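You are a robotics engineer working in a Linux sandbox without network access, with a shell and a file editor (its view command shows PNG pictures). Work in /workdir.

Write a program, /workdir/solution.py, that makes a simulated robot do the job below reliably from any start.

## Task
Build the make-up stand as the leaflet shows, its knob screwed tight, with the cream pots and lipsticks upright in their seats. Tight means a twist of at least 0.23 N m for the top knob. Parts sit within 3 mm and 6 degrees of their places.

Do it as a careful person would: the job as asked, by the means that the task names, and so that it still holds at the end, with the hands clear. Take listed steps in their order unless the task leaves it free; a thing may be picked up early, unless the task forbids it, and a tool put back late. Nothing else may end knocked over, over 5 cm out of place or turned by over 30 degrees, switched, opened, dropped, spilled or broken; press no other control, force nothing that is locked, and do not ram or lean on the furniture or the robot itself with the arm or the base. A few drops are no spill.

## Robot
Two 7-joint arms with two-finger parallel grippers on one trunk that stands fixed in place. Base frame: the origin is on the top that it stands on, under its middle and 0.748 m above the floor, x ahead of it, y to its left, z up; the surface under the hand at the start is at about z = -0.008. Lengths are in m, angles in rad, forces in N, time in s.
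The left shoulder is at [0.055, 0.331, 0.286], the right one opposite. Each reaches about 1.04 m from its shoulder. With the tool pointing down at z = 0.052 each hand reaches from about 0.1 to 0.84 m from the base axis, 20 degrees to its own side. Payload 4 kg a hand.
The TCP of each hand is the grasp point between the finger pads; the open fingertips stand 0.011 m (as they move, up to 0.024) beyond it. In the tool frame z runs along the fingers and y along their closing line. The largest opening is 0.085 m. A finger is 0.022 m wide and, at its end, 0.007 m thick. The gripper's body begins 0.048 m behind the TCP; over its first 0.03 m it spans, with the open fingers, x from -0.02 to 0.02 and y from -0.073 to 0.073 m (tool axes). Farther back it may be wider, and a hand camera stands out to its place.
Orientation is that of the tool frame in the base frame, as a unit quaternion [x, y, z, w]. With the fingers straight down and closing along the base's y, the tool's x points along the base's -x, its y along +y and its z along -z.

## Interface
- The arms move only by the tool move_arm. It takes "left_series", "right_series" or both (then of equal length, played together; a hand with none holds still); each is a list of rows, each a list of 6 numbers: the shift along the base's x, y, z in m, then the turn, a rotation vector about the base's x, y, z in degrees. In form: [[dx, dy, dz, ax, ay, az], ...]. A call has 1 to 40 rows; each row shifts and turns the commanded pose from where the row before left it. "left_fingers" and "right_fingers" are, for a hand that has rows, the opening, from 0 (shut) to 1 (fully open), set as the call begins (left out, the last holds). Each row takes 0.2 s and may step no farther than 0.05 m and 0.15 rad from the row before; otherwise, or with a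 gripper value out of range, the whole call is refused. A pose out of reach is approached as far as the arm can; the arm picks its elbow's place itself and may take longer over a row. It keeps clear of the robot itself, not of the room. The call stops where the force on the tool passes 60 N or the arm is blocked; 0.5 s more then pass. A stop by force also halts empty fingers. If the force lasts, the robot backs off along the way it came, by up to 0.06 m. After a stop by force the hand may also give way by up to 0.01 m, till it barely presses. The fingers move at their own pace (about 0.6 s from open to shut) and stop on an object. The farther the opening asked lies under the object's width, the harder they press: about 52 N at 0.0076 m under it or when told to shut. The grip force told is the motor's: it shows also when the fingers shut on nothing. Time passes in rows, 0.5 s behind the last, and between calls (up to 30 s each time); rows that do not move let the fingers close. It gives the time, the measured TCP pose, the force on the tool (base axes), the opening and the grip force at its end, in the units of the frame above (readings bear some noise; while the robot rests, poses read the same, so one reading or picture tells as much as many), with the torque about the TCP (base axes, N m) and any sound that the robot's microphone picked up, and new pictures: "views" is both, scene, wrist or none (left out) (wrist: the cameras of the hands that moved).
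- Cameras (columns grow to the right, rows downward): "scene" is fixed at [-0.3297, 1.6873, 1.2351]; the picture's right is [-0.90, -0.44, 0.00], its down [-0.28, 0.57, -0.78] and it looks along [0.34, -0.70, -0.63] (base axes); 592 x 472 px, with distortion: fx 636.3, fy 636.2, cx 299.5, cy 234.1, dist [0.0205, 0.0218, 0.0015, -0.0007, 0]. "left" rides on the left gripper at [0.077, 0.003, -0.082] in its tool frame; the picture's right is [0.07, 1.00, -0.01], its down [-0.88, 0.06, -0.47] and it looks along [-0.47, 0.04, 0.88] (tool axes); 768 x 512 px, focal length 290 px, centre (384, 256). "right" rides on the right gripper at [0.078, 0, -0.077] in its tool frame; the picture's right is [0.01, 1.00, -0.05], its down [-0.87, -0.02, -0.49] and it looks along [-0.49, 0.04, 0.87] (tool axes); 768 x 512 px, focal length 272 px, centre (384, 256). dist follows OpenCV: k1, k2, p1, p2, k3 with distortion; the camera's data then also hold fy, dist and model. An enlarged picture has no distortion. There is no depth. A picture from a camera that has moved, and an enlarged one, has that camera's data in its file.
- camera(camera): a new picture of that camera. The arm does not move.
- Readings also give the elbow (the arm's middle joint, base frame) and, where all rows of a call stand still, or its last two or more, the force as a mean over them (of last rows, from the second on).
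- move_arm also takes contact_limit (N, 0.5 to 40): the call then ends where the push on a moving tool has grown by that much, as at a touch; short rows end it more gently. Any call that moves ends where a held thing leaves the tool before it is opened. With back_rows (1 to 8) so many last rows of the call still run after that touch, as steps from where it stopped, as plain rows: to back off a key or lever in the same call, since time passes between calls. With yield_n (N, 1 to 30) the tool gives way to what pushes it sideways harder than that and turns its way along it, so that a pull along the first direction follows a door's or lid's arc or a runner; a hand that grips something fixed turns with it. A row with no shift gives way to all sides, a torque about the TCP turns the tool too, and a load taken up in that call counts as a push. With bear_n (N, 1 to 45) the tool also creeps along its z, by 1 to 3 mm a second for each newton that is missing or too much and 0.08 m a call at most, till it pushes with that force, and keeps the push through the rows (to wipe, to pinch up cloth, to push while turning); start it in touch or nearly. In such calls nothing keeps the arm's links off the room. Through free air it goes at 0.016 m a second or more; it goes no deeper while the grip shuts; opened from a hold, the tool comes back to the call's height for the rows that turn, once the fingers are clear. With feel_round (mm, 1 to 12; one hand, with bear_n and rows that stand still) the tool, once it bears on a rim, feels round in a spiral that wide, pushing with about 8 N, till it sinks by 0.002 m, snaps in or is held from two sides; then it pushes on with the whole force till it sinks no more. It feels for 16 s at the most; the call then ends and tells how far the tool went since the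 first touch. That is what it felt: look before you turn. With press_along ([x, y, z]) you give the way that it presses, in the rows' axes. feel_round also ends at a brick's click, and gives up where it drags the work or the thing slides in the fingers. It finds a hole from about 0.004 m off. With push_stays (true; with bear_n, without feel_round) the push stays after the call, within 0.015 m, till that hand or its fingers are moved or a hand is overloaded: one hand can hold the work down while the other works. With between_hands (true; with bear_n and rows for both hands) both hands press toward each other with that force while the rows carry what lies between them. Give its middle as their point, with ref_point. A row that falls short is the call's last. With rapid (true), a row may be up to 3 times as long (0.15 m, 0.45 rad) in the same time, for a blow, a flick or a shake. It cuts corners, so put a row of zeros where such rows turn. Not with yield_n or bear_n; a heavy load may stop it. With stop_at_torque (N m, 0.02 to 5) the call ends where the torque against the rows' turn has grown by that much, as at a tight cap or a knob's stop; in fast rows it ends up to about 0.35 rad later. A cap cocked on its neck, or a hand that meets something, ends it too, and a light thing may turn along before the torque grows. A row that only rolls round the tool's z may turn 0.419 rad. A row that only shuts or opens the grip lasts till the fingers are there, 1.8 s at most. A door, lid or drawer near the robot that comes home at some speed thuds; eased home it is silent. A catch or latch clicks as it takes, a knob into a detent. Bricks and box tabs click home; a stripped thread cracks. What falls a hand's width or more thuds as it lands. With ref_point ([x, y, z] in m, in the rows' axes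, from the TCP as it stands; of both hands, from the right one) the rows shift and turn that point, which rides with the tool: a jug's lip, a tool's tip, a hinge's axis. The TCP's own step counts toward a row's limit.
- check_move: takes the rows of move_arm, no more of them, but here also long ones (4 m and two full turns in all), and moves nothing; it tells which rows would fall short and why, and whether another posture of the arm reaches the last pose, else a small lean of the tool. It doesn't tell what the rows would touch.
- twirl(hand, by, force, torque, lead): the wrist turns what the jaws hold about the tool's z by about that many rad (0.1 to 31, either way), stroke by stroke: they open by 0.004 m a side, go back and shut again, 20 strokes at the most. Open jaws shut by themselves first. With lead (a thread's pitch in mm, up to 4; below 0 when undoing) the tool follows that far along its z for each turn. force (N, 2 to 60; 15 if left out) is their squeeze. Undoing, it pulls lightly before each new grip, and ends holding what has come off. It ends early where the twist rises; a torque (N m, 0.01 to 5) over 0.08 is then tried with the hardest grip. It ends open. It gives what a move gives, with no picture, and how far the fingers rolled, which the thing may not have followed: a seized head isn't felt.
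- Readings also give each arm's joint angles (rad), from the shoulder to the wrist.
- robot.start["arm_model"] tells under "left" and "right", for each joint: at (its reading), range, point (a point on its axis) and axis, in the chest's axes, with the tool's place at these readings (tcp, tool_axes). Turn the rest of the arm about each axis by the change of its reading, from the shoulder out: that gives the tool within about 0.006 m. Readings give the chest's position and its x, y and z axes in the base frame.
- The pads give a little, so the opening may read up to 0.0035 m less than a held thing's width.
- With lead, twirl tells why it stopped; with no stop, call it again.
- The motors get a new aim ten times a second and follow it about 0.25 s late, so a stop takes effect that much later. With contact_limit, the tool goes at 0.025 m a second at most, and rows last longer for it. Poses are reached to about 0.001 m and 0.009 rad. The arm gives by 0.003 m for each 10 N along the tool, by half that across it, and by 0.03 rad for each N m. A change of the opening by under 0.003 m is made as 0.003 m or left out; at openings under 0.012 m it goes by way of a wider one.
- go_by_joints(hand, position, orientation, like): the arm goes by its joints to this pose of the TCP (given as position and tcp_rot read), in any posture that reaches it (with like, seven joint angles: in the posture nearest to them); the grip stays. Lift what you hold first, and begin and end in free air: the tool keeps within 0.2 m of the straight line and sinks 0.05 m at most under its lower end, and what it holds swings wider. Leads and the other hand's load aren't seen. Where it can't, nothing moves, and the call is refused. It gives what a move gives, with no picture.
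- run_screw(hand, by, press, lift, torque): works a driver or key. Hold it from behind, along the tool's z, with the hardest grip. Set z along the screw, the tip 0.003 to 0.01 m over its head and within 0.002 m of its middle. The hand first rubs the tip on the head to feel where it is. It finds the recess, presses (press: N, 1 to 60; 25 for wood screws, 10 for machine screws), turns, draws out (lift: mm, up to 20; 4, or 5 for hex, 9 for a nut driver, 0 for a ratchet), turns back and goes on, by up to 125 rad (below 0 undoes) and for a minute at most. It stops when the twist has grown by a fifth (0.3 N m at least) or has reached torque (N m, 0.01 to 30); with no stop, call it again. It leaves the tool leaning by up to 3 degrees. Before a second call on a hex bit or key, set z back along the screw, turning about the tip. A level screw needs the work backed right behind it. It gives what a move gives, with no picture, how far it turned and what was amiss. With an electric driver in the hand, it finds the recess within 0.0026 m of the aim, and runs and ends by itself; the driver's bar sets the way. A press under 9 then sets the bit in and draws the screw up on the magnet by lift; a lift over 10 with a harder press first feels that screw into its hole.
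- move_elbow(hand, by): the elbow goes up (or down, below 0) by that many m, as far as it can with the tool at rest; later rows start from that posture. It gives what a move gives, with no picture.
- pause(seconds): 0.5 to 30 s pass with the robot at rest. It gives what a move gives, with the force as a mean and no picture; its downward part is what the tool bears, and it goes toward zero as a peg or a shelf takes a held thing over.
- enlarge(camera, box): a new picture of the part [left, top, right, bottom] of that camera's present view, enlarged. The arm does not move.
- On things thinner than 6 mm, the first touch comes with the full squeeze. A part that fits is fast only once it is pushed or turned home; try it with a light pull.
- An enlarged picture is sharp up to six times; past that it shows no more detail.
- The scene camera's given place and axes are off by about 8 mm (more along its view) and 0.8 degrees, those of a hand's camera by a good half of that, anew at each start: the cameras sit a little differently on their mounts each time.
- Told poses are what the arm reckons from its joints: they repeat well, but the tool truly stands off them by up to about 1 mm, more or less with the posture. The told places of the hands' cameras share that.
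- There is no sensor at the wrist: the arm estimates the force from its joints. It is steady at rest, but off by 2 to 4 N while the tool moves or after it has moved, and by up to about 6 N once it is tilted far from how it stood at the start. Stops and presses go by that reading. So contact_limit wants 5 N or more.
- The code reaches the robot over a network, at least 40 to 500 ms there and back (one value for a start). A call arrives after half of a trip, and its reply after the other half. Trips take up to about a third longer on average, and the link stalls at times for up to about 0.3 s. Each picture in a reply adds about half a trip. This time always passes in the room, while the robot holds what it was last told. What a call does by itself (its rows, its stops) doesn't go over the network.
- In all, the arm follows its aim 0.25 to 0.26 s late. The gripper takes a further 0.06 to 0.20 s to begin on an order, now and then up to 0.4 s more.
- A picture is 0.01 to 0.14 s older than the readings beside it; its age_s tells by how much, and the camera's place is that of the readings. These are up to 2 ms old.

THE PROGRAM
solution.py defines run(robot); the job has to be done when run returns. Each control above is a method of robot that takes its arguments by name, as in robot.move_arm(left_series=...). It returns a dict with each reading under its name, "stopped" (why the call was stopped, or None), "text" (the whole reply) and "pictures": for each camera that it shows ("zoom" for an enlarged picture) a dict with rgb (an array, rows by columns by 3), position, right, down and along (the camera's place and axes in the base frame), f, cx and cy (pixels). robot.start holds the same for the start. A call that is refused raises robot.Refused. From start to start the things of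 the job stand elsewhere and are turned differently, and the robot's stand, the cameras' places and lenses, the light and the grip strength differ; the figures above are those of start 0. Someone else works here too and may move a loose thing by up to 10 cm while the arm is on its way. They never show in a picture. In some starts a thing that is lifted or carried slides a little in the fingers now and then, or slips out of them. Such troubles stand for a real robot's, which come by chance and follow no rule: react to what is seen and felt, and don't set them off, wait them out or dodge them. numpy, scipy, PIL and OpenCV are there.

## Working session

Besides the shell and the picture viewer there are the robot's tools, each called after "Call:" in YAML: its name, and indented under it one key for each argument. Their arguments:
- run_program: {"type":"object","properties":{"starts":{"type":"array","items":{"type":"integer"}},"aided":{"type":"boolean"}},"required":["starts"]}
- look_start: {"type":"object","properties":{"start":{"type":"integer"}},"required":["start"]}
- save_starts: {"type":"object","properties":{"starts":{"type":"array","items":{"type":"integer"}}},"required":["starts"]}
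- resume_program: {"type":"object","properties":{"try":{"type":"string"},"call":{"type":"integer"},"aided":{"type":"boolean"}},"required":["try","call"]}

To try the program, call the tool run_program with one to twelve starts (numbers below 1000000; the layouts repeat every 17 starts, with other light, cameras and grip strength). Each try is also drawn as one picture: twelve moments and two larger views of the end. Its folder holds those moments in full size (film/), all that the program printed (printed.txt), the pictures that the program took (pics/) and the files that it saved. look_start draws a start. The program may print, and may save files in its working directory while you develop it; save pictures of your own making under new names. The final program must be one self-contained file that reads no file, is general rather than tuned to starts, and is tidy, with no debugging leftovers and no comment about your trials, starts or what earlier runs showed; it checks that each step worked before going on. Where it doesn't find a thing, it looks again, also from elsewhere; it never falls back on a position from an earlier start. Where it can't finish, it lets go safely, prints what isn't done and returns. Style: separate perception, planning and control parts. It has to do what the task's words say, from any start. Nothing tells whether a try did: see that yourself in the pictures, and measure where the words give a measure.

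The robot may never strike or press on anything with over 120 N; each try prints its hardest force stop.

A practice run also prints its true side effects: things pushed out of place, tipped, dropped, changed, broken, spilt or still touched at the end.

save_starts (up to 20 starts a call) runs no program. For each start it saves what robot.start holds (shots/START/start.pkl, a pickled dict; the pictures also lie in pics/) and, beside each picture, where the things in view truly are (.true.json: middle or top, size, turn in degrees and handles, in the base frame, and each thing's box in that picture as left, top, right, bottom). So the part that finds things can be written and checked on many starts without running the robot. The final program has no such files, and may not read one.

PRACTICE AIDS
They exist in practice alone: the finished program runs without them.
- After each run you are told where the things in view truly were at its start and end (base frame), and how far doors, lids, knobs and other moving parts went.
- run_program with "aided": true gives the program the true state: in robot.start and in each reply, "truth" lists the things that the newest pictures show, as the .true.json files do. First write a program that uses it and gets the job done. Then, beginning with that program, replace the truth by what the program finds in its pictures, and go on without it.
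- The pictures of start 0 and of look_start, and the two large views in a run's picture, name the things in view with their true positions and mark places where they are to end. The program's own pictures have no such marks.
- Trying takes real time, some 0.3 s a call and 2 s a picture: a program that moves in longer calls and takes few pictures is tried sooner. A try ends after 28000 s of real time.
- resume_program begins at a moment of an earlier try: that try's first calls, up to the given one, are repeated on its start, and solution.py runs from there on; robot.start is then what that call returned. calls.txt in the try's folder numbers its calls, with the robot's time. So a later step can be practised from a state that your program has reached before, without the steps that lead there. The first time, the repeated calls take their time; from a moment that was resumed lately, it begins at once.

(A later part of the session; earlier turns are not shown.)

```bash
cd /workdir && cat src/d_find.py dev/hooks.py dev/x_job.py dev/sm.py
```

```text
# =====================================================================================
# Perception: colours, and finding parts on the table
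# =====================================================================================

def chroma(colours):
    """Logarithms of red and of blue over green, which light and shade hardly change."""
    logs = np.log(colours + 4)
    return logs[..., ::2] - logs[..., 1:2]


def commonest(values, width):
    """The middle of the densest cluster of two-dimensional values."""
    counts, first, second = np.histogram2d(*values.T, bins=150, range=[[-1.5, 1.5]] * 2)
    i, j = np.unravel_index(ndimage.gaussian_filter(counts, width / 0.02).argmax(), counts.shape)
    return np.median(values[norm(values - [first[i], second[j]]) < 3 * width + 0.02], axis=0)


class Palette:
    """How white things and the bare table look to a camera, learnt from pairs of a wide and an enlarged view.

    Enlarged views have a colour cast of their own.
    """

    def __init__(self, pairs, level):
        wide, close = pairs[0]
        pixels = np.mgrid[0.02:1:0.005, 0.02:1:0.005].T * close.size
        near, far = (cv2.blur(sample(view.colours, spots), (5, 5)).reshape(-1, 3)
                     for view, spots in ((close, pixels), (wide, wide.project(close.on_level(pixels, level)))))
        lit = (near.min(1) > 20) & (np.maximum(near, far).max(1) < 245)
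        terms = np.c_[chroma(near[lit]), np.ones(lit.sum())]
        self.cast = np.linalg.solve(terms.T @ terms + 5 * np.eye(3), terms.T @ (chroma(near[lit]) - chroma(far[lit])))
        spots = np.mgrid[0.1:0.8:0.01, -0.8:0.9:0.01, level:level + 1].reshape(3, -1).T
        colours, bright = [], []
        for view, _ in pairs:
            pixels = view.project(spots)
            colours.append(sample(view.colours, pixels[view.shows(pixels)]))
            bright.append(colours[-1].min(1) > np.percentile(colours[-1].min(1), 85))
        colours, bright = np.vstack(colours), np.concatenate(bright)
        self.white = commonest(chroma(colours[bright]), 0.02)
        tints = chroma(colours[colours.max(1) > 45]) - self.white
        self.table = commonest(tints[tints[:, 0] - tints[:, 1] > 0.1], 0.04)

    def masks(self, view):
        """For each colour, the pixels that have it."""
        tints = chroma(view.colours)
        tints = np.float32(tints - self.white - view.enlarged * (tints @ self.cast[:2] + self.cast[2]))
        red, blue = tints[..., 0], tints[..., 1]
        along, across = np.moveaxis(tints @ np.float32([unit(self.table), unit(self.table)[::-1] * [-1, 1]]).T, -1, 0)
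        strength = along / norm(self.table)
        wooden = (strength > 0.5) & (strength < 1.6) & (np.abs(across) < 0.05 + 0.09 * along)
        light = np.log(view.colours.sum(-1) + 12)
        shrunk = [cv2.resize(np.float32(image), None, fx=1 / 8, fy=1 / 8, interpolation=cv2.INTER_AREA)
                  for image in (light * wooden, wooden)]
        total, share = (cv2.GaussianBlur(image, (0, 0), 8) for image in shrunk)
        lighter = light - cv2.resize(total / np.maximum(share, 1e-6), tuple(view.size))
        redder = red + blue - self.table.sum()
        masks = {"table": wooden & (lighter < 0.3) & (lighter > -0.9),
                 "white": (np.hypot(red, blue) < 0.14) & (strength < 0.5),
                 "teal": red < -0.18,
                 "red": (red > 0.55) & (redder > 0.3),
                 "pink": (red > 0.16) & (red < 0.9) & (blue > -0.12) & (redder > 0.14) & (across > 0.06),
                 "gold": (blue - red < -0.15) & (blue < -0.12) & (red > -0.12) & (red < 0.45) & (~wooden | (lighter > 0.3))}
        masks["white or gold"] = cv2.morphologyEx(np.uint8(masks["white"] | masks["gold"]), cv2.MORPH_CLOSE, np.ones((7, 7), np.uint8))
        return {colour: cv2.morphologyEx(np.uint8(mask), cv2.MORPH_OPEN, np.ones((3, 3), np.uint8))
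                for colour, mask in masks.items()}


def blobs(view, mask, height, core):
    """The patches of a mask below the camera, as if they lay at a height, where they are wider than twice core.

    Yields the middle, the direction, half the length and half the width of each.
    """
    reach, step = 0.8 * (view.eye[2] - height), max(MM, core / 20)
    corner, cells = np.r_[view.eye[:2] - reach, height], max(int(2 * reach / step), 3)
    flat = np.pad(view.laid_flat(mask, corner, step, (cells, cells))[1:-1, 1:-1], 1)
    outlines = cv2.findContours(flat, cv2.RETR_LIST, cv2.CHAIN_APPROX_SIMPLE)[0]
    for outline in outlines:
        if cv2.contourArea(outline) * step ** 2 < (4 * core) ** 2:
            cv2.fillPoly(flat, [outline], 1)
    depth = cv2.distanceTransform(flat, cv2.DIST_L2, 5) * step
    labels, _ = ndimage.label(depth > core)
    for number, window in enumerate(ndimage.find_objects(labels), 1):
        inside = labels[window] == number
        points = (np.argwhere(inside) + [window[0].start, window[1].start]) * step + corner[:2]
        spread = points - points.mean(0)
        along = np.linalg.eigh(spread.T @ spread)[1][:, 1]
        yield (np.r_[points.mean(0), height], math.atan2(along[1], along[0]), np.ptp(spread @ along) / 2 + core,
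               depth[window][inside].max())


def guesses(kind, shape, view, level):
    """Rough poses of a part, standing or lying on a level, that would explain patches of its colour."""
    for rest in shape.rests:
        patch = apply(rest, shape.patch)
        centre, (long, wide, high) = (patch.max(0) + patch.min(0)) / 2, np.ptp(patch, axis=0) / 2
        least, most = min(long, wide), max(long, wide)
        for middle, direction, length, width in blobs(view, view.masks[shape.colour], level + centre[2], 0.6 * least):
            smear = high * np.abs((middle - view.eye) @ rot_z(direction)) / (view.eye[2] - middle[2]) + 4 * MM
            if 0.75 * most < length < 1.1 * math.hypot(long, wide) + smear[0] and 0.75 * least < width < 1.2 * least + smear[1]:
                if rest is not shape.rests[0]:
                    turns = np.arange(0, 360, 180 if most > 1.6 * least else 20)
                elif shape.symmetry == 4:
                    turns = np.arange(0, 90, 5 if shape.radius > 0.05 else 10)
                else:
                    turns = np.zeros(1)
                yield [Thing(kind, shape, upright(*middle, direction + turn) @ shifted(rest, -centre)) for turn in turns * DEG]


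def colour_share(thing, view):
    """How much of the thing shows in its own colour."""
    pixels = view.masks[thing.shape.colour][view.stencil(apply(thing.pose, thing.shape.patch))]
    return pixels.mean() if len(pixels) else 0.0


def in_sight(points, view, others=()):
    """Which of the points a view shows."""
    seen = view.shows(view.project(points))
    for other in (*view.screens, *others):
        seen &= ~other.hides(points, view.eye)
    return seen


def may_sit_askew(thing):
    """Dividers do so in their racks, and so may whatever does not stand upright."""
    return "divider" in thing.kind or tilt_of(thing.pose) > 0.1


def loose_doubt(thing, shift):
    """How far a part on the table may be from its pose."""
    if may_sit_askew(thing):
        return [shift, shift, 0.004, 0.1, 0.1, 0.1]
    return [shift, shift, 0.0007, 0.004, 0.004, 0.1]


def overlap(first, second):
    """Whether two things claim the same room, or nearly so if they have the same colour."""
    least = 7 * MM if first.shape.colour == second.shape.colour else 0
    return norm(first.middle - second.middle) < first.shape.bound + second.shape.bound and any(
        one.distance(apply(other.pose, other.shape.core)).min() < least for one, other in ((first, second), (second, first)))


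class Survey:
    """Views from above, and the parts that two or more of them agree on.

    wanted tells how many of each kind are sought, and known are the things whose places are sure.
    """

    def __init__(self, shapes, level, wanted, known):
        self.shapes, self.level, self.wanted, self.known = shapes, level, wanted, known
        self.views, self.hints, self.single, self.sightings = [], [], [], []

    def add(self, view):
        """Takes hints from a view. If it is enlarged, they are fitted to it, and then to the other views."""
        self.views.append(view)
        sure = self.known + [thing for score, thing in self.sightings if score > 0.9]
        for kind in self.wanted:
            for options in guesses(kind, self.shapes[kind], view, self.level):
                self.hints.append(options[0])
                if view.enlarged and not any(overlap(thing, options[0]) for thing in sure):
                    thing = slide(options, view, (), 4 * MM)
                    fit = Fit(thing, [view], loose_doubt(thing, 0.003), spacing=max(2 * MM, thing.shape.radius / 20))
                    if fit.quality > 0.55:
                        self.single.append(thing.at(fit.pose))
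        for thing in list(self.single):
            witnesses = self._witnesses(thing)
            if len(witnesses) > 1:
                self.single.remove(thing)
                self.sightings.append(self._appraise(thing, witnesses, sure))

    def _witnesses(self, thing):
        """The three sharpest views that show the thing, each from another place."""
        chosen = []
        for view in sorted(self.views, key=lambda view: view.pixel_size(thing.middle) * norm(view.eye - thing.middle)):
            if len(chosen) < 3 and all(norm(view.eye - other.eye) > 0.04 for other in chosen) and \
                    in_sight(thing.corners[::7], view).mean() > 0.8 and colour_share(thing, view) > 0.35:
                chosen.append(view)
        return chosen

    @staticmethod
    def _appraise(thing, views, others):
        """A score for how well the views show the thing's edges and its colour, and the thing fitted to them.

        Round parts are glossy and get an allowance for the edges that this costs them.
        """
        spacing = max(1.5 * MM, thing.shape.radius / 25)
        thing = thing.at(Fit(thing, views, loose_doubt(thing, 0.003), others, spacing=spacing).pose)
        fits = [Fit(thing, [view], [0.001] * 3 + [0.003] * 3, others, 1.2 * MM, spacing=spacing) for view in views]
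        edges = np.mean(sorted(0.7 * fit.quality + 0.3 * fit.weakest for fit in fits)[-2:])
        colour = min(max(colour_share(thing, view) for view in views) / 0.7, 1)
        return edges * colour + 0.1 * (not thing.shape.symmetry) - 0.12 * (tilt_of(thing.pose) > 0.5), thing

    def parts(self, least):
        """The best sightings of what is wanted, down to a least score."""
        kept = []
        for score, thing in sorted(self.sightings, key=lambda sighting: -sighting[0]):
            if score > least and sum(other.kind == thing.kind for other in kept) < self.wanted[thing.kind] and \
                    not any(overlap(thing, other) for other in self.known + kept):
                kept.append(thing)
        return kept

    def open_questions(self):
        """Where parts have been seen only from aside, where hints of those that lack lie, and how many these are."""
        found = self.parts(0.7)
        lacking = self.wanted - Counter(thing.kind for thing in found)
        aside = [thing.middle for thing in found if min(norm((view.eye - thing.middle)[:2]) for view in self.views) > 0.17]
        hints = [hint.middle for hint in self.hints if hint.kind in lacking and
                 not any(overlap(hint, thing) for thing in self.known + found)]
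        return aside, hints, lacking


def discs_in(view, level):
    """The tiers and the foot as far as a view shows them, each with the size that the kit seems to have."""
    for middle, _, length, width in blobs(view, view.masks["white or gold"], level + 0.018, 0.045):
        for kind, radius in DISC_RADII.items():
            scale = width / (radius * MM)
            if abs(scale - 1) < 0.14 and length < 1.25 * width:
                disc = Thing(kind, kit_shapes(scale)[kind], upright(*middle[:2], level))
                disc = slide(turned(disc, range(0, 90, 5)), view, (), 5 * MM)
                fit = Fit(disc, [view], [0.01] * 3 + [0.01, 0.01, 0.1], reach=4 * MM, spacing=3 * MM)
                if fit.quality > 0.75:
                    yield disc.at(fit.pose), scale
                    break


class Calibration:
    """How the cameras sit on the hands, the kit's size and the table's height, from views of tiers at rest."""

    NOISE = np.repeat([0.3 * MM, 0.002], 3)

    def __init__(self, scale):
        self.scale, self.corrections, self.targets, self.sightings, self.misses = scale, {}, {}, [], {}

    def begin(self, hand, tier):
        self.sightings = [each for each in self.sightings if each[0] != hand]
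        self.corrections[hand], self.targets[hand] = np.eye(4), tier.pose

    def add(self, hand, view, frame):
        """Takes in the pose at which a view shows the hand's tier, and solves anew."""
        seen = inverse(view.camera) @ frame
        self.sightings.append((hand, view.told, seen[:3, 3] / self.scale, seen[:3, :3]))

        def misses(values):
            self.scale, rows = values[0], values[1:].reshape(-1, 10)
            for name, row in zip(self.targets, rows):
                self.corrections[name], self.targets[name] = pose(row[:3], rot(row[3:6])), upright(*row[6:])
            errors = [difference(told @ self.corrections[name] @ pose(place * self.scale, axes), self.targets[name])
                      for name, told, place, axes in self.sightings] / self.NOISE
            self.misses[hand] = np.sqrt(np.mean(errors[[each[0] == hand for each in self.sightings]] ** 2))
            return np.r_[errors.ravel(), rows[:, :6].ravel() / 0.006, rows[:, 8] / 0.01, (self.scale - 1) / 0.1]

        start = [np.r_[np.zeros(6), target[:3, 3], yaw_of(target)] for target in self.targets.values()]
        misses(least_squares(misses, np.r_[self.scale, np.ravel(start)], loss="soft_l1", f_scale=2, x_scale=1e-3).x)

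    @property
    def level(self):
        return np.mean([target[2, 3] for target in self.targets.values()])

    @classmethod
    def most_telling(cls, cameras, target, count):
        """The indices of those camera poses whose views of a target settle the unknowns best."""
        gains = []
        for camera in cameras:
            axes, ray = camera[:3, :3], target - camera[:3, 3]
            slopes = np.block([[axes, np.cross(axes.T, ray).T, ray[:, None], np.eye(3, 4)],
                               [np.zeros((3, 3)), axes, np.zeros((3, 4)), UP[:, None]]]) / cls.NOISE[:, None]
            gains.append(slopes.T @ slopes)
        known, chosen = np.eye(11) / 0.02 ** 2, []
        for _ in range(min(count, len(gains))):
            worth = np.linalg.slogdet(known + gains)[1]
            worth[chosen] = -np.inf
            chosen.append(worth.argmax())
            known = known + gains[chosen[-1]]
        return chosen


class Room:
    """How tall unknown things may be at each spot: every sight line to the bare table lowers that."""

    CORNER, STEP, CELLS = np.array([-0.5, -1.2]), 0.004, (400, 600)
    HEIGHTS = np.r_[0:0.1:0.008, 0.104:0.361:0.016]

    def __init__(self, level, free):
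        """free are places that are known not to lie behind a wall."""
        self.level, self.changes = level, 0
        self.tops = np.full(self.CELLS, self.HEIGHTS[-1], np.float32)
        self.border = cv2.convexHull(np.float32(free)[:, :2].copy())

    def carve(self, view):
        _, labels, sizes, _ = cv2.connectedComponentsWithStats(cv2.erode(view.masks["table"], np.ones((3, 3), np.uint8)))
        bare = np.uint8((labels > 0) & (sizes[labels, cv2.CC_STAT_AREA] > 2000))
        for height in self.HEIGHTS[::-1]:
            seen = view.laid_flat(bare, np.r_[self.CORNER, self.level + height], self.STEP, self.CELLS)
            self.tops[(seen > 0) & (self.tops > height)] = height
        spots = np.argwhere(cv2.morphologyEx(seen, cv2.MORPH_OPEN, np.ones((7, 7), np.uint8))) * self.STEP + self.CORNER
        spots = spots[norm(spots - view.eye[:2]) < 1.5 * view.eye[2]]
        self.border = cv2.convexHull(np.float32(np.r_[self.border[:, 0], spots]))
        self.changes += 1

    def explain(self, corners):
        """Takes a known thing out of the unknown."""
        fill(self.tops, (corners[:, :2] - self.CORNER) / self.STEP, 0, rim=2)
        self.changes += 1

    def vantage_points(self, things):
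        """Spots beyond what seems tall next to the things, from above which it may prove to be low."""
        tall = cv2.morphologyEx(np.uint8(self.heights() > 0.15), cv2.MORPH_OPEN, np.ones((2, 2), np.uint8))
        tall = np.argwhere(tall) * self.STEP + self.CORNER
        for thing in things:
            ways = tall - thing.middle[:2]
            way = ways[norm(ways).argmin()]
            if norm(way) < (0.3 if thing.kind == "foot" else 0.13):
                yield thing.middle[:2] + way + 0.18 * unit(way)

    def heights(self):
        """The heights over the table, with a wall wherever no table has been seen."""
        inside = fill(np.zeros(self.CELLS, np.uint8), (self.border[:, 0] - self.CORNER) / self.STEP, 1)
        return np.where(inside > 0, self.tops, np.float32(2))


def fill(grid, cells, value, rim=0):
    """Sets the convex hull of some cells of a grid, and a rim round it, to a value."""
    hull = cv2.convexHull(np.int32((cells[:, ::-1] * 16).round()))
    if rim:
        cv2.polylines(grid, [hull], True, value, 2 * rim + 1, shift=4)
    return cv2.fillConvexPoly(grid, hull, value, shift=4)



import time as _time, pickle as _pickle, os as _os
np.set_printoptions(precision=3, suppress=True, linewidth=220)
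_LOG = open('log.txt', 'w'); _S = dict(t=0, n=0, calls=0)
def note(*a): print('%6.1f %5.1f' % (_S['t'], _time.process_time()), *a, file=_LOG, flush=True)
def trace(arm, r):
    _S['t'] = r['time_s']; h = arm.name
    extra = [l for l in r['text'].split('\n') if 'heard' in l or 'reach' in l]
    note('   .', h[0], (arm.pose[:3, 3] * 1e3).round(1), 'F', r[h + '_wrist_force'], 'w %.1f g %.1f Mz %.2f' % (arm.width * 1e3, arm.squeeze, arm.twist), (r['stopped'] or '')[:75], *extra)
def shot(tag, view, thing, fit=None, others=(), taken=True):
    tag += '' if taken else '_no'; _S['n'] += 1; _os.makedirs('o', exist_ok=True); im = view.rgb.copy()
    for t, col in ((thing, (255, 0, 0)), (thing.at(fit.pose) if fit else None, (0, 255, 0))):
        if t is None: continue
        for p in view.project(apply(t.pose, Edges(t, view, others).local)):
            cv2.circle(im, tuple(int(round(x * 16)) for x in p), 20, col, -1, cv2.LINE_AA, 4)
    if taken: cv2.imwrite('o/%03d_%s.jpg' % (_S['n'], tag), im[..., ::-1])
    if fit:
        d = np.r_[(thing.at(fit.pose).middle - thing.middle) * 1e3, difference(fit.pose, thing.pose)[3:] / DEG]
        note('FIT %03d' % _S['n'], tag, thing.kind, 'q %.2f w %.2f n %d' % (fit.quality, fit.weakest, fit.count), d.round(1))
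def keep(name, scout):
    sc = scout.scene
    if not sc: return
    _pickle.dump(dict(tops=sc.room.tops, border=sc.room.border, level=sc.room.level, scale=sc.unit / MM, stand=sc.stand,
                      loose=[(t.kind, t.pose) for t in sc.loose], racks=[t.pose for t in sc.racks], filled=[sc.places.index(p) for p in sc.filled],
                      arms={a.name: dict(joints=a.joints, rest=a.rest, correction=a.correction, mount=a.mount, palette=vars(a.palette)) for a in scout.arms}), open(name + '.pkl', 'wb'))
def run(robot):
    Job.MOST_TROUBLES=6
    j=Job(robot)
    try: j.run()
    finally: keep('end',j.handler); print('t %.0f cpu %.0f'%(_S['t'],_time.process_time()))
import sys,re,glob
for run in [r for a in sys.argv[1:] for r in sorted(glob.glob('/workdir/runs/'+(a if '_' in a else a+'_*')))]:
    L=open(run+'/log.txt').read().split('\n'); print('==',run.split('/')[-1]); out=[]
    for i,l in enumerate(L):
        t=l[:6].strip(); x=re.sub(' +',' ',l[12:].strip()); num=lambda:[float(v) for v in re.search(r'\[(.*?)\]',x).group(1).split()]
        show=x.startswith(('TROUBLE','SET DOWN','no route','TIGHT')) or 'heard' in x or 'blocked' in x or 'passed' in x
        if x.startswith('DOWN'): show=num()[2]>=2.5 or ' 0 0 off' not in x
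        if x.startswith('LEFT'): v=num(); show=max(map(abs,v[:3]))>1.8 or max(map(abs,v[3:]))>2.5
        if x.startswith('FIT') and '_no' not in x:
            q=float(re.search(r'q (\S+)',x).group(1)); show=q<.55 or ' slid ' in x or (' cal ' not in x and max(map(abs,num()[:3]))>2.5)
        if show: print('  ',t,x[:130])
```

```bash
cd /workdir && awk '$1>700' runs/023_start11/log.txt | cut -c1-170 | sed -n 1,110p
```

```text
 709.4  77.8    . r [290.8 -34.1 184.2] F [-1.4, 2.4, -5.1] w 30.9 g 43.3 Mz -0.13 
 711.4  77.8    . r [290.5 -34.  185. ] F [-1.3, 2.3, -3.6] w 43.3 g 0.1 Mz -0.30 
 716.1  77.8    . r [291.2 -33.8 185.6] F [0.1, 2.5, -3.5] w 43.3 g 0.1 Mz -0.16 
 716.9  77.8    . r [291.  -33.8 184.3] F [-0.6, 2.1, -3.4] w 43.3 g 0.0 Mz -0.01 
 718.6  77.8    . r [290.5 -34.  184.5] F [-0.5, 3.8, -2.7] w 30.9 g 44.3 Mz 0.14 
 728.0  77.9    . r [290.3 -33.7 183.7] F [-0.9, 2.8, -1.7] w 30.9 g 43.5 Mz -0.09 
 729.9  77.9    . r [290.7 -33.9 184. ] F [-0.8, 2.7, -3.0] w 43.3 g 0.0 Mz -0.09 
 734.6  77.9    . r [290.9 -33.6 183.9] F [-1.1, 1.4, -2.7] w 43.3 g 0.0 Mz 0.05 
 735.4  77.9    . r [290.9 -33.6 183.8] F [-1.0, 1.3, -2.7] w 43.3 g 0.1 Mz 0.12 
 736.9  77.9    . r [290.9 -33.7 183.9] F [-1.2, 1.5, -2.4] w 30.4 g 44.0 Mz 0.12 
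 745.5  77.9    . r [291.  -34.6 183.1] F [0.1, 0.4, -0.7] w 30.4 g 44.4 Mz -0.10 
 746.5  77.9    . r [291.1 -34.4 184.3] F [-1.2, 2.1, -1.1] w 43.3 g 0.0 Mz -0.21 
 751.1  77.9    . r [291.  -34.2 184.3] F [-1.7, 2.0, -1.9] w 43.3 g 0.1 Mz -0.12 
 751.9  77.9    . r [290.7 -34.  182.4] F [-1.8, 2.3, -2.1] w 43.3 g 0.1 Mz -0.01 
 753.6  77.9    . r [291.  -34.4 182.5] F [-1.3, -0.7, -1.6] w 30.9 g 44.1 Mz -0.08 
 763.4  77.9    . r [290.8 -33.9 181.5] F [-0.2, 3.0, -4.9] w 30.9 g 44.1 Mz 0.08 
 765.3  77.9    . r [290.9 -33.9 182.2] F [-0.5, 2.4, -2.2] w 43.3 g 0.0 Mz 0.01 
 770.0  77.9    . r [291.4 -33.9 182. ] F [1.6, 1.8, -3.8] w 43.3 g 0.0 Mz -0.18 
 770.8  77.9    . r [291.3 -34.2 181.9] F [0.3, 1.5, -4.0] w 43.3 g 0.1 Mz -0.23 
 772.4  77.9    . r [291.4 -34.  182.1] F [0.3, 1.4, -3.3] w 30.9 g 43.6 Mz -0.38 
 773.5  77.9    . r [291.4 -34.1 182.1] F [-0.4, 3.1, -1.3] w 30.9 g 44.0 Mz -0.14 stopped in row 3 (right hand): the torque grew by the amount asked; the com
 774.4  77.9    . r [291.4 -34.1 182.1] F [-1.6, 2.5, -1.4] w 30.9 g 43.9 Mz 0.05 
 775.4  77.9    . r [291.4 -34.1 182.1] F [-1.1, 3.6, -1.0] w 30.9 g 43.8 Mz -0.02 
 776.4  77.9    . r [291.4 -34.2 182. ] F [-1.2, 4.0, -1.7] w 30.9 g 43.6 Mz -0.25 
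 777.4  78.0    . r [291.4 -34.2 182. ] F [-1.8, 2.8, -1.7] w 30.9 g 43.4 Mz 0.07 
 778.3  78.0    . r [291.4 -34.3 182. ] F [-1.8, 2.4, -2.3] w 30.9 g 43.5 Mz 0.07 
 779.3  78.0    . r [291.4 -34.3 182. ] F [-1.3, 3.1, -1.5] w 30.9 g 44.1 Mz -0.14 
 780.3  78.0    . r [291.4 -34.3 182. ] F [-0.2, 3.7, -2.0] w 30.9 g 43.6 Mz -0.02 
 781.2  78.0    . r [291.4 -34.4 182. ] F [-0.5, 4.1, -2.2] w 30.9 g 43.4 Mz -0.03 
 782.2  78.0    . r [291.4 -34.4 182. ] F [0.1, 2.6, -2.3] w 30.9 g 43.5 Mz -0.11 
 783.2  78.0    . r [291.4 -34.4 182. ] F [-0.6, 3.0, -3.1] w 30.9 g 43.8 Mz -0.02 
 784.2  78.0    . r [291.2 -34.4 182.2] F [-1.2, 3.4, -2.8] w 30.9 g 43.8 Mz -0.09 
 785.1  78.0    . r [291.2 -34.4 182.1] F [-1.4, 2.6, -2.5] w 30.9 g 44.0 Mz 0.08 
 786.1  78.0    . r [291.1 -34.4 182.1] F [-1.8, 2.7, -2.7] w 30.9 g 43.5 Mz -0.01 
 787.2  78.0    . r [291.1 -34.4 182.1] F [-2.8, -0.1, -1.9] w 30.9 g 44.4 Mz -0.13 
 788.2  78.0    . r [291.2 -34.3 182.1] F [-1.6, 1.9, -2.8] w 43.3 g 0.0 Mz 0.00 
 790.3  78.0    . r [291.  -34.1 182.3] F [-1.6, 2.6, -3.9] w 43.3 g 0.0 Mz -0.32 
 791.1  78.0    . r [291.3 -34.4 180.5] F [-1.3, 0.9, -3.4] w 43.3 g 0.0 Mz 0.06 
 792.8  78.0    . r [291.  -34.2 180.6] F [-1.3, 1.4, -3.2] w 30.4 g 43.7 Mz -0.09 
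 803.7  78.0    . r [291.2 -34.1 179.9] F [-0.1, 1.8, -1.9] w 30.4 g 43.9 Mz -0.01 
 805.6  78.0    . r [291.4 -33.8 180.8] F [-2.3, 1.5, -3.1] w 43.3 g 0.1 Mz 0.07 
 809.9  78.0    . r [291.  -34.  180.6] F [-0.2, 3.3, -2.7] w 43.3 g 0.0 Mz -0.13 
 810.6  78.0    . r [291.  -34.  180.8] F [-0.7, 2.7, -2.3] w 43.3 g 0.1 Mz 0.00 
 812.5  78.1    . r [291.3 -34.2 180.9] F [-1.1, -0.3, -1.7] w 30.9 g 43.9 Mz -0.09 
 821.9  78.1    . r [291.6 -32.9 179.7] F [-0.9, 4.6, -1.9] w 30.9 g 43.9 Mz -0.18 
 823.1  78.1    . r [291.3 -34.  180.7] F [-0.5, 2.4, -2.0] w 43.3 g 0.0 Mz 0.04 
 827.8  78.1    . r [291.2 -33.7 180.1] F [-1.4, 1.9, -1.2] w 43.3 g 0.1 Mz -0.11 
 828.5  78.1    . r [291.2 -33.5 180.2] F [-0.8, 2.0, -1.5] w 43.3 g 0.1 Mz -0.04 
 830.2  78.1    . r [291.7 -34.1 179.3] F [-1.1, 2.3, -1.3] w 30.9 g 43.8 Mz -0.03 
 833.4  78.1    . r [291.2 -33.2 179. ] F [-0.1, 2.2, -2.5] w 30.9 g 43.7 Mz -0.35 stopped in row 13 (right hand): the torque grew by the amount asked; the co
 834.4  78.1    . r [290.3 -32.9 179. ] F [-1.1, 2.5, -2.2] w 30.9 g 44.1 Mz 0.14 
 835.4  78.1    . r [290.3 -32.5 179. ] F [-1.9, 5.4, -1.6] w 30.9 g 43.6 Mz 0.30 
 836.3  78.1    . r [289.9 -32.2 178.9] F [-1.7, 4.8, -1.8] w 30.9 g 43.9 Mz 0.28 
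 837.3  78.1    . r [289.2 -31.6 179. ] F [-3.3, 5.5, -1.7] w 30.9 g 43.5 Mz 0.54 
 838.3  78.1    . r [288.9 -31.5 179. ] F [-2.6, 5.8, -2.3] w 30.9 g 43.8 Mz 0.54 
 840.1  78.1    . r [288.2 -31.4 179. ] F [-0.5, 1.7, -2.4] w 43.3 g 0.0 Mz -0.06 
 840.9  78.1    . r [290.1 -33.7 215.3] F [-0.9, 3.1, -2.4] w 43.3 g 0.0 Mz 0.00 
 840.9  78.2 FIT 163 knob knob q 0.25 w 0.12 n 163 [-0.6 -0.5  5.  -0.  -0.  -0. ]
 840.9  78.3 TROUBLE the knob binds before it is down
 842.1  78.3    . l [333.6  50.   57.7] F [0.7, 1.0, -0.1] w 16.0 g 0.0 Mz 0.18 
 842.8  78.3    . l [342.2  69.5  85.7] F [0.0, 1.2, -0.4] w 16.0 g 0.2 Mz 0.19 
 842.8  78.4 TIGHTEN right 0.0 1.0545584355532058
 844.2  78.5    . r [290.5 -33.7 335.7] F [-2.0, 2.9, -4.7] w 43.3 g 0.0 Mz -0.36 
 847.3  78.5    . r [ 393.9 -348.9  361.2] F [-1.4, 2.8, -4.5] w 43.3 g 0.1 Mz 0.10 
 850.6  78.5    . r [ 200.3 -571.6  494.1] F [-0.4, 3.7, -1.6] w 43.3 g 0.0 Mz -0.23 
 851.4  78.5    . r [ 201.  -572.4  454.3] F [-1.9, 2.2, -3.3] w 43.3 g 0.1 Mz 0.17 
 852.7  78.6    . l [342.1  69.1 166.3] F [-1.5, 2.2, -0.6] w 16.0 g 0.0 Mz 0.49 
 854.3  78.6    . l [343.4  69.5 165.9] F [1.5, 0.4, 1.9] w 16.0 g 0.1 Mz 0.11 
 856.2  78.6    . l [344.8  68.6  85.2] F [-2.0, 1.5, 2.2] w 16.0 g 0.2 Mz 0.42 
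 856.2  78.8 FIT 164 stand large tier q 0.62 w 0.57 n 513 [-4.4  3.2 -0.8  0.   0.1 -4.8]
 857.4  78.8    . l [347.   67.9  85.1] F [-2.2, 1.1, -0.9] w 16.0 g 0.1 Mz 0.37 
 859.3  78.9    . l [335.9  48.1  57.7] F [1.1, 3.1, 1.2] w 16.0 g 0.0 Mz 0.30 
 860.3  78.9    . l [336.1  48.3  58. ] F [-1.1, 1.4, -0.1] w 8.0 g 0.0 Mz 0.42 
 863.5  78.9    . r [ 398.5 -351.5  374.6] F [-1.1, 1.7, -1.8] w 43.3 g 0.1 Mz -0.04 
 866.6  78.9    . r [290.4 -33.5 289.5] F [-0.5, 1.3, -1.7] w 43.3 g 0.0 Mz 0.02 
 867.4  78.9    . r [292.2 -33.8 249.4] F [-0.6, 2.7, -4.2] w 43.3 g 0.1 Mz 0.01 
 867.4  79.3 FIT 165 stand small tier q 0.81 w 0.69 n 1036 [ 0.8  0.2  0.4  0.1  0.1 -0.8]
 867.4  79.4 FIT 166 knob knob q 0.85 w 0.80 n 152 [-0.6 -0.4 -0.2 -0.  -0.   0. ]
 869.0  79.4    . r [287.  -30.9 200.8] F [-0.2, 2.6, -1.7] w 43.3 g 0.1 Mz -0.04 
 871.2  79.4    . r [288.4 -30.5 201. ] F [-1.0, 2.4, -2.0] w 43.3 g 0.0 Mz -0.08 
 872.6  79.4    . r [286.3 -31.2 178.3] F [0.5, 3.1, -0.8] w 43.3 g 0.0 Mz 0.11 
 874.1  79.4    . r [286.3 -31.  178.5] F [0.5, 3.1, -0.5] w 30.9 g 44.0 Mz 0.10 
 875.1  79.4    . r [285.1 -29.6 178.6] F [1.5, 0.6, -2.4] w 30.9 g 43.3 Mz -0.08 stopped in row 2 (right hand): the torque grew by the amount asked; the com
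 876.1  79.4    . r [283.6 -28.6 178.7] F [-0.8, 3.6, -2.7] w 30.9 g 44.3 Mz 0.39 
 877.1  79.4    . r [283.  -27.7 178.6] F [-2.5, 4.8, -2.1] w 30.9 g 43.6 Mz 0.71 
 878.0  79.4    . r [282.5 -27.5 178.7] F [-2.4, 5.9, -2.2] w 30.9 g 43.1 Mz 0.74 
 879.9  79.4    . r [281.7 -27.1 178.5] F [0.9, 1.6, -3.1] w 42.8 g 0.0 Mz -0.47 
 880.6  79.4    . r [284.8 -29.2 216. ] F [0.2, 2.4, -3.8] w 43.3 g 0.1 Mz -0.14 
 880.6  79.5 FIT 167 knob knob q 0.18 w 0.08 n 164 [ 0.4 -0.   4.1 -0.  -0.   0. ]
 880.6  79.5 TROUBLE the knob binds before it is down
 881.8  79.5    . l [338.   47.3  58.1] F [-0.8, -1.1, -1.7] w 16.0 g 0.1 Mz 0.19 
 882.7  79.5    . l [346.8  68.2  85.2] F [-0.5, 0.2, 0.1] w 16.0 g 0.1 Mz 0.27 
 882.7  79.7 TIGHTEN right 0.0 1.0476316504987697
 884.1  79.8    . r [285.1 -29.6 335.3] F [-0.9, 1.3, -4.1] w 43.3 g 0.1 Mz -0.25 
 887.2  79.8    . r [ 391.2 -346.2  360.5] F [-2.3, 2.5, -3.3] w 43.3 g 0.1 Mz 0.09 
 890.4  79.8    . r [ 200.  -572.4  494.9] F [-0.2, 2.6, -1.6] w 43.3 g 0.0 Mz -0.12 
 891.3  79.8    . r [ 201.5 -572.1  453.5] F [0.7, 2.9, -1.2] w 43.3 g 0.1 Mz 0.16 
 892.8  79.9    . l [346.9  68.7 165.4] F [0.9, 0.8, 0.6] w 16.0 g 0.0 Mz 0.16 
 893.6  79.9    . l [349.7  67.2 165. ] F [-2.1, 1.4, -0.7] w 16.0 g 0.2 Mz 0.39 
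 894.6  79.9    . l [350.1  66.8  84.6] F [-0.9, 0.3, -0.9] w 16.0 g 0.1 Mz 0.23 
 894.6  80.1 FIT 168 stand large tier q 0.60 w 0.55 n 484 [-6.   4.4 -0.4  0.   0.  -6.6]
 895.7  80.1    . l [354.4  63.5  85.5] F [-0.3, 2.5, 1.3] w 16.0 g 0.1 Mz 0.29 
 897.7  80.2    . l [340.4  46.   57.8] F [1.5, 1.5, 0.4] w 16.0 g 0.1 Mz 0.26 
 898.7  80.2    . l [341.   46.1  57.8] F [0.8, 0.7, -0.4] w 8.0 g 0.1 Mz 0.26 
 901.8  80.3    . r [ 398.7 -350.6  373.9] F [-0.5, 1.7, -3.3] w 43.3 g 0.1 Mz -0.09 
 905.0  80.3    . r [288.  -30.2 288.5] F [-0.1, 2.1, -2.5] w 43.3 g 0.1 Mz -0.10 
 905.8  80.3    . r [287.9 -31.  249.4] F [-0.1, 3.1, -3.6] w 42.8 g 0.0 Mz -0.05 
 905.8  80.6 FIT 169 stand small tier q 0.82 w 0.75 n 1043 [ 0.4 -0.3  0.5 -0.   0.  -1.2]
 905.8  80.7 FIT 170 knob knob q 0.90 w 0.77 n 150 [-0.3  0.1  0.2 -0.1  0.1 -0. ]
 907.5  80.7    . r [281.7 -25.9 201.4] F [0.3, 2.0, -3.5] w 43.3 g 0.1 Mz -0.08 
```

```bash
cd /workdir && cat src/b_shapes.py
```

```text
# =====================================================================================
# Shapes of the kit and of the hand
# =====================================================================================

class Solid:
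    """An upright box or cylinder, perhaps with a bore of the same form and with rounded edges."""

    def __init__(self, half, bottom, top, frame=None, bore=0.0, fillet=0.0):
        self.round = np.isscalar(half)
        self.half = np.array([half, half] if self.round else half, float)
        self.bottom, self.top, self.bore, self.fillet = bottom, top, bore, fillet
        self.frame = np.eye(4) if frame is None else frame
        self.corners = apply(self.frame, self._corners())

    def loop(self, height, half=None, count=64):
        """The outline at a height, anticlockwise, in the frame of the thing."""
        half = self.half if half is None else half
        angles = np.linspace(0, 2 * math.pi, count + 1)
        flat = np.c_[np.cos(angles), np.sin(angles)] if self.round else \
            np.array([[1, 1], [-1, 1], [-1, -1], [1, -1], [1, 1]])
        return apply(self.frame, np.c_[flat * half, np.full(len(flat), height)])

    def _corners(self):
        """Points whose convex hull is the solid."""
        rings = []
        for angle in np.linspace(0, math.pi / 2, 5 if self.fillet else 1):
            inset, drop = self.fillet * (1 - math.cos(angle)), self.fillet * (1 - math.sin(angle))
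            rings += [self.loop(height, self.half - inset) for height in (self.top - drop, self.bottom + drop)]
        return apply(inverse(self.frame), np.vstack(rings))

    def distance(self, points):
        """Signed distance of points that are given in the frame of the thing."""
        local = apply(inverse(self.frame), points)
        flat = norm(local[..., :2])[..., None] if self.round else np.abs(local[..., :2])
        side = flat - self.half[:flat.shape[-1]]
        if self.bore:
            side = np.maximum(side, self.bore - flat.max(-1, keepdims=True))
        over = np.concatenate([side, np.maximum(local[..., 2:] - self.top, self.bottom - local[..., 2:])], axis=-1)
        return norm(np.maximum(over, 0)) + np.minimum(over.max(-1), 0)

    def crossing(self, points, eye):
        """How far the lines from the points to the eye run through the solid."""
        back = inverse(self.frame)
        start = apply(back, points)
        ray = apply(back, eye) - start + 1e-12
        low, high = np.sort((np.array([[self.bottom], [self.top]]) - start[:, 2]) / ray[:, 2], axis=0)
        low, high = np.maximum(low, 0), np.minimum(high, 1)

        def inside(half):
            if self.round:
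                a, b = (ray[:, :2] ** 2).sum(1), (ray[:, :2] * start[:, :2]).sum(1)
                root = np.sqrt(np.maximum(b ** 2 - a * ((start[:, :2] ** 2).sum(1) - half[0] ** 2), 0))
                enter, leave = (-b - root) / a, (-b + root) / a
            else:
                first, second = (-half - start[:, :2]) / ray[:, :2], (half - start[:, :2]) / ray[:, :2]
                enter, leave = np.minimum(first, second).max(1), np.maximum(first, second).min(1)
            return np.maximum(np.minimum(leave, high) - np.maximum(enter, low), 0)

        return (inside(self.half) - (inside(np.full(2, self.bore)) if self.bore else 0)) * norm(ray)


OUTLINE, BRIGHT_INSIDE, CREASE = range(3)


class Shape:
    """A part with its origin in the middle of its underside.

    outlined are the solids whose silhouettes show. lines are (points, style) of further edges, with
    the top face on their left. patch are the corners of what shows its colour. symmetry is the number
    of like places round z, 0 for a round part. tipped are the turns in which it may come to lie.
    """

    def __init__(self, colour, symmetry, outlined, others=(), lines=(), patch=None, tipped=()):
        self.colour, self.symmetry = colour, symmetry
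        self.outlined, self.solids, self.lines = list(outlined), [*outlined, *others], list(lines)
        self.corners = np.vstack([solid.corners for solid in self.solids])
        self.patch = self.solids[0].corners if patch is None else patch
        self.height = self.corners[:, 2].max()
        self.radius = norm(self.corners[:, :2]).max()
        self.half = self.corners[:, :2].max(0)
        self.bound = norm(self.corners - UP * self.height / 2).max()
        inside = np.mgrid[-0.8:0.8:7j, -0.8:0.8:7j, 0.05:0.9:6j].reshape(3, -1).T * [*self.half, self.height]
        self.core = inside[self.distance(inside) < 0]
        self.rests = [pose(-axes[:, 2] * [1, 1, 0] * self.height / 2 - UP * (self.corners @ axes[2]).min(), axes)
                      for axes in (np.eye(3), *tipped)]

    def distance(self, points):
        return np.min([solid.distance(points) for solid in self.solids], axis=0)


ON_SIDE, ON_FACE, ON_HEAD = rot_y(math.pi / 2), rot_x(math.pi / 2), rot_y(math.pi)

# Sizes in mm that several parts share.
FOOT_TOP, POST_TOP, STUD_TOP = 17.0, 150.0, 166.7
TIER_FLOOR, TIER_WALL, HUB_HALF, HUB_TOP, BORE_HALF, SLEEVE_TOP = 4.0, 3.1, 12.9, 30.0, 7.5, 75.0
DISC_RADII = {"large tier": 100.0, "small tier": 75.0, "foot": 75.0}


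def tier_shape(u, radius, rim_top, seat_at, seat_bore, seat_top):
    """A tier, with the poses of what stands in its slots and seats."""
    inside, slot_half, guide = radius - TIER_WALL, 2.47, 2.85
    quarters = np.arange(4) * math.pi / 2
    seats = [pose(heading(turn + math.pi / 4) * seat_at * u, rot_z(turn + math.pi / 4)) for turn in quarters]
    tubes = [Solid(radius * u, 0, rim_top * u, bore=inside * u),
             Solid((HUB_HALF * u, HUB_HALF * u), 0, HUB_TOP * u, bore=BORE_HALF * u),
             *(Solid((seat_bore + 2.9) * u, 0, seat_top * u, seat, seat_bore * u) for seat in seats)]
    guides = []
    for turn, side, middle in itertools.product(quarters, (-1, 1), (HUB_HALF + 4.8, inside - 4.8)):
        frame = upright(0, 0, 0, turn) @ pose((middle * u, side * (slot_half + guide / 2) * u, 0))
        guides.append(Solid((4.8 * u, guide / 2 * u), 0, (rim_top - 0.55) * u, frame))
    lines = [solid.loop(solid.top) for solid in tubes]
    lines += [solid.loop(solid.top, solid.bore)[::-1] for solid in tubes]
    lines += [solid.loop(solid.top)[i:i + 2] for solid in guides for i in (0, 2)]
    shape = Shape("white", 4, [], [*tubes, *guides, Solid(radius * u, 0, TIER_FLOOR * u)],
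                  [(line, BRIGHT_INSIDE) for line in lines])
    shape.seats = [raised(seat, TIER_FLOOR * u) for seat in seats]
    shape.slots = [upright(0, 0, TIER_FLOOR * u, turn) @ pose(((HUB_HALF + inside) / 2 * u, 0, 0)) for turn in quarters]
    return shape


def foot_shape(u):
    stud = Solid(3.97 * u, (POST_TOP - 5) * u, STUD_TOP * u, fillet=0.85 * u)
    return Shape("white or gold", 4, [Solid(DISC_RADII["foot"] * u, 0, FOOT_TOP * u, fillet=2 * u),
                                      Solid((6.55 * u, 6.55 * u), FOOT_TOP * u, POST_TOP * u, fillet=0.5 * u), stud],
                 lines=[(stud.loop(stud.top, 3.1 * u), BRIGHT_INSIDE)])


def divider_shape(u, half, height):
    thick, corner = 1.92, 9.7
    plate = Solid((half * u, thick * u), 0, height * u)
    bend = np.linspace(0, math.pi / 2, 7)
    side = np.r_[[[half, 0]], np.c_[half - corner * (1 - np.cos(bend)), height - corner * (1 - np.sin(bend))]]
    plate.corners = np.array([[x * i, thick * j, z] for x, z in side for i in (-1, 1) for j in (-1, 1)]) * u
    top = plate.loop(plate.top, plate.half - [corner * u, 0])
    return Shape("pink", 2, [plate], lines=[(top[i:i + 2], CREASE) for i in (0, 2)], tipped=[ON_FACE])


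def sleeve_shape(u):
    tube = Solid((10.9 * u, 10.9 * u), 0, SLEEVE_TOP * u, bore=BORE_HALF * u)
    return Shape("pink", 4, [tube], lines=[(tube.loop(tube.top, tube.bore)[::-1], BRIGHT_INSIDE)], tipped=[ON_SIDE])


def pot_shape(u):
    jar = Solid(21.2 * u, 0, 38.3 * u, fillet=2.6 * u)
    return Shape("teal", 0, [jar], lines=[(jar.loop(z * u), OUTLINE) for z in (25.5, 27.5)],
                 patch=Solid(21.2 * u, 20 * u, jar.top).corners, tipped=[ON_SIDE])


def lipstick_shape(u):
    case, cap = Solid(9.95 * u, 0, 72 * u, fillet=1.7 * u), Solid(9.95 * u, 24.4 * u, 72 * u)
    return Shape("red", 0, [case], lines=[(cap.loop(cap.bottom), OUTLINE), (cap.loop(cap.top, 9.1 * u), CREASE)],
                 patch=cap.corners, tipped=[ON_SIDE])


def knob_shape(u):
    return Shape("gold", 0, [Solid(15.65 * u, 17.1 * u, 33.1 * u, fillet=3 * u), Solid(10.4 * u, 0, 21 * u)],
                 tipped=[ON_SIDE, ON_HEAD])


def kit_shapes(scale):
    """The parts' shapes. Their sizes above are in mm, and scale is how much larger this kit is."""
    u = scale * MM
    return {"foot": foot_shape(u),
            "large tier": tier_shape(u, DISC_RADII["large tier"], rim_top=21.6, seat_at=57.95, seat_bore=21.95, seat_top=11.45),
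            "small tier": tier_shape(u, DISC_RADII["small tier"], rim_top=19.6, seat_at=47, seat_bore=10.75, seat_top=19.5),
            "long divider": divider_shape(u, half=41.25, height=41.8),
            "short divider": divider_shape(u, half=28.9, height=34),
            "sleeve": sleeve_shape(u), "pot": pot_shape(u), "lipstick": lipstick_shape(u), "knob": knob_shape(u),
            "rack": Shape("table", 2, [Solid((23 * u, 24 * u), 0, 16 * u)])}


class Thing:
    """A part at a pose."""

    def __init__(self, kind, shape, frame):
        self.kind, self.shape, self.pose = kind, shape, frame

    @property
    def middle(self):
        return apply(self.pose, UP * self.shape.height / 2)

    @property
    def corners(self):
        return apply(self.pose, self.shape.corners)

    def at(self, frame):
        return Thing(self.kind, self.shape, frame)

    def distance(self, points):
        return self.shape.distance(apply(inverse(self.pose), points))

    def hides(self, points, eye, owners=None):
        """Which points it hides from the eye. A point is not hidden by the solid that owns it."""
        hidden = np.zeros(len(points), bool)
        if not passes(points, eye, self.middle, self.shape.bound).any():
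            return hidden
        back = inverse(self.pose)
        points, eye = apply(back, points), apply(back, eye)
        for index, solid in enumerate(self.shape.solids):
            hidden |= (solid.crossing(points, eye) > 0.8 * MM) & (owners != index)
        return hidden


def turned(thing, degrees):
    """The thing turned round the vertical through its middle by each of some angles."""
    return [thing.at(pose(thing.middle, rot_z(turn * DEG)) @ shifted(thing.pose, -thing.middle)) for turn in degrees]


def finger_reach(width):
    """How far the fingertips stand beyond the TCP at an opening."""
    return math.sqrt(0.0575 ** 2 - (width / 2 - 0.0057) ** 2) - 0.033


@functools.lru_cache(64)
def hand_shape(width, pad=0.0):
    """What a hand's camera sees of the gripper at an opening, in the tool's frame and thickened by pad."""
    def block(half_x, inner, outer, back, front, side, lean=0.0):
        frame = pose((0, side * (inner + outer) / 2, (back + front) / 2), rot_x(side * lean))
        half_z = (front - back) / 2 / math.cos(lean) + pad
        return Solid((half_x + pad, (outer - inner) / 2 + pad), -half_z, half_z, frame)

    half, tip = width / 2, finger_reach(width)
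    solids = [Solid(0.038 + pad, -0.14, -0.1), block(0.02, -0.042, 0.042, -0.1, -0.06, 1),
              block(0.017, -0.022, 0.022, -0.07, -0.047, 1)]
    for side in (-1, 1):
        solids += [block(0.011, half, half + 0.007, tip - 0.0375, tip, side),
                   block(0.008, half + 0.003, half + 0.013, tip - 0.04, tip - 0.006, side),
                   block(0.014, half + 0.003, half + 0.031, tip - 0.057, tip - 0.037, side)]
        lean = math.atan2(0.0057 - half, tip + 0.033)
        solids += [block(0.0195, half / 2 + 0.003, half / 2 + 0.017, -0.078, tip - 0.038, side, lean),
                   block(0.014, half / 2 + 0.017, half / 2 + 0.05, -0.085, tip - 0.05, side, lean + 0.45)]
    return Shape("black", 1, [], solids)


def packed(low, high, radius):
    """Balls, as rows of x, y, z and radius, that cover a box."""
    low, high = np.sort([low, high], axis=0)
    inset = np.minimum(0.8 * radius, (high - low) / 2)
    rows = [np.linspace(a, b, math.ceil((b - a) / (1.2 * radius) - 1e-6) + 1) for a, b in zip(low + inset, high - inset)]
    return np.array([(*centre, radius) for centre in itertools.product(*rows)])


@functools.lru_cache(64)
def hand_balls(width):
    """The hand with its camera and wrist at an opening, as balls in the tool's frame."""
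    half, tip = width / 2, finger_reach(width)
    links = 0.062 + 0.33 * half
    finger = np.vstack([packed((-0.011, half, tip - 0.007), (0.011, half + 0.007, tip), 0.004),
                        packed((-0.011, half, tip - 0.04), (0.011, half + 0.013, tip - 0.006), 0.007),
                        packed((-0.014, half + 0.003, tip - 0.06), (0.014, half + 0.031, tip - 0.037), 0.013),
                        packed((-0.02, 0.022, -0.08), (0.02, links, tip - 0.056), 0.018)])
    return np.vstack([finger, finger * [1, -1, 1, 1],
                      packed((-0.02, -0.022, -0.07), (0.02, 0.022, -0.048), 0.014),
                      packed((-0.02, -0.045, -0.1), (0.02, 0.045, -0.065), 0.025),
                      packed((-0.055, -0.017, -0.119), (-0.031, 0.017, -0.082), 0.015),
                      packed((0.065, -0.021, -0.114), (0.098, 0.021, -0.083), 0.016),
                      packed((0.03, -0.045, -0.163), (0.082, 0.045, -0.12), 0.027),
                      [(0, 0, z, radius) for z, radius in zip(np.linspace(-0.125, -0.31, 6), np.linspace(0.044, 0.06, 6))]])


def thing_balls(thing):
    """Balls that cover a thing."""
    shape = thing.shape
    radius = max(min(*shape.half, shape.height / 2, 0.015), 0.006) * 1.25
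    balls = packed((*-shape.half, 0), (*shape.half, shape.height), radius)
    balls = balls[shape.distance(balls[:, :3]) < radius]
    return np.c_[apply(thing.pose, balls[:, :3]), balls[:, 3]]
```

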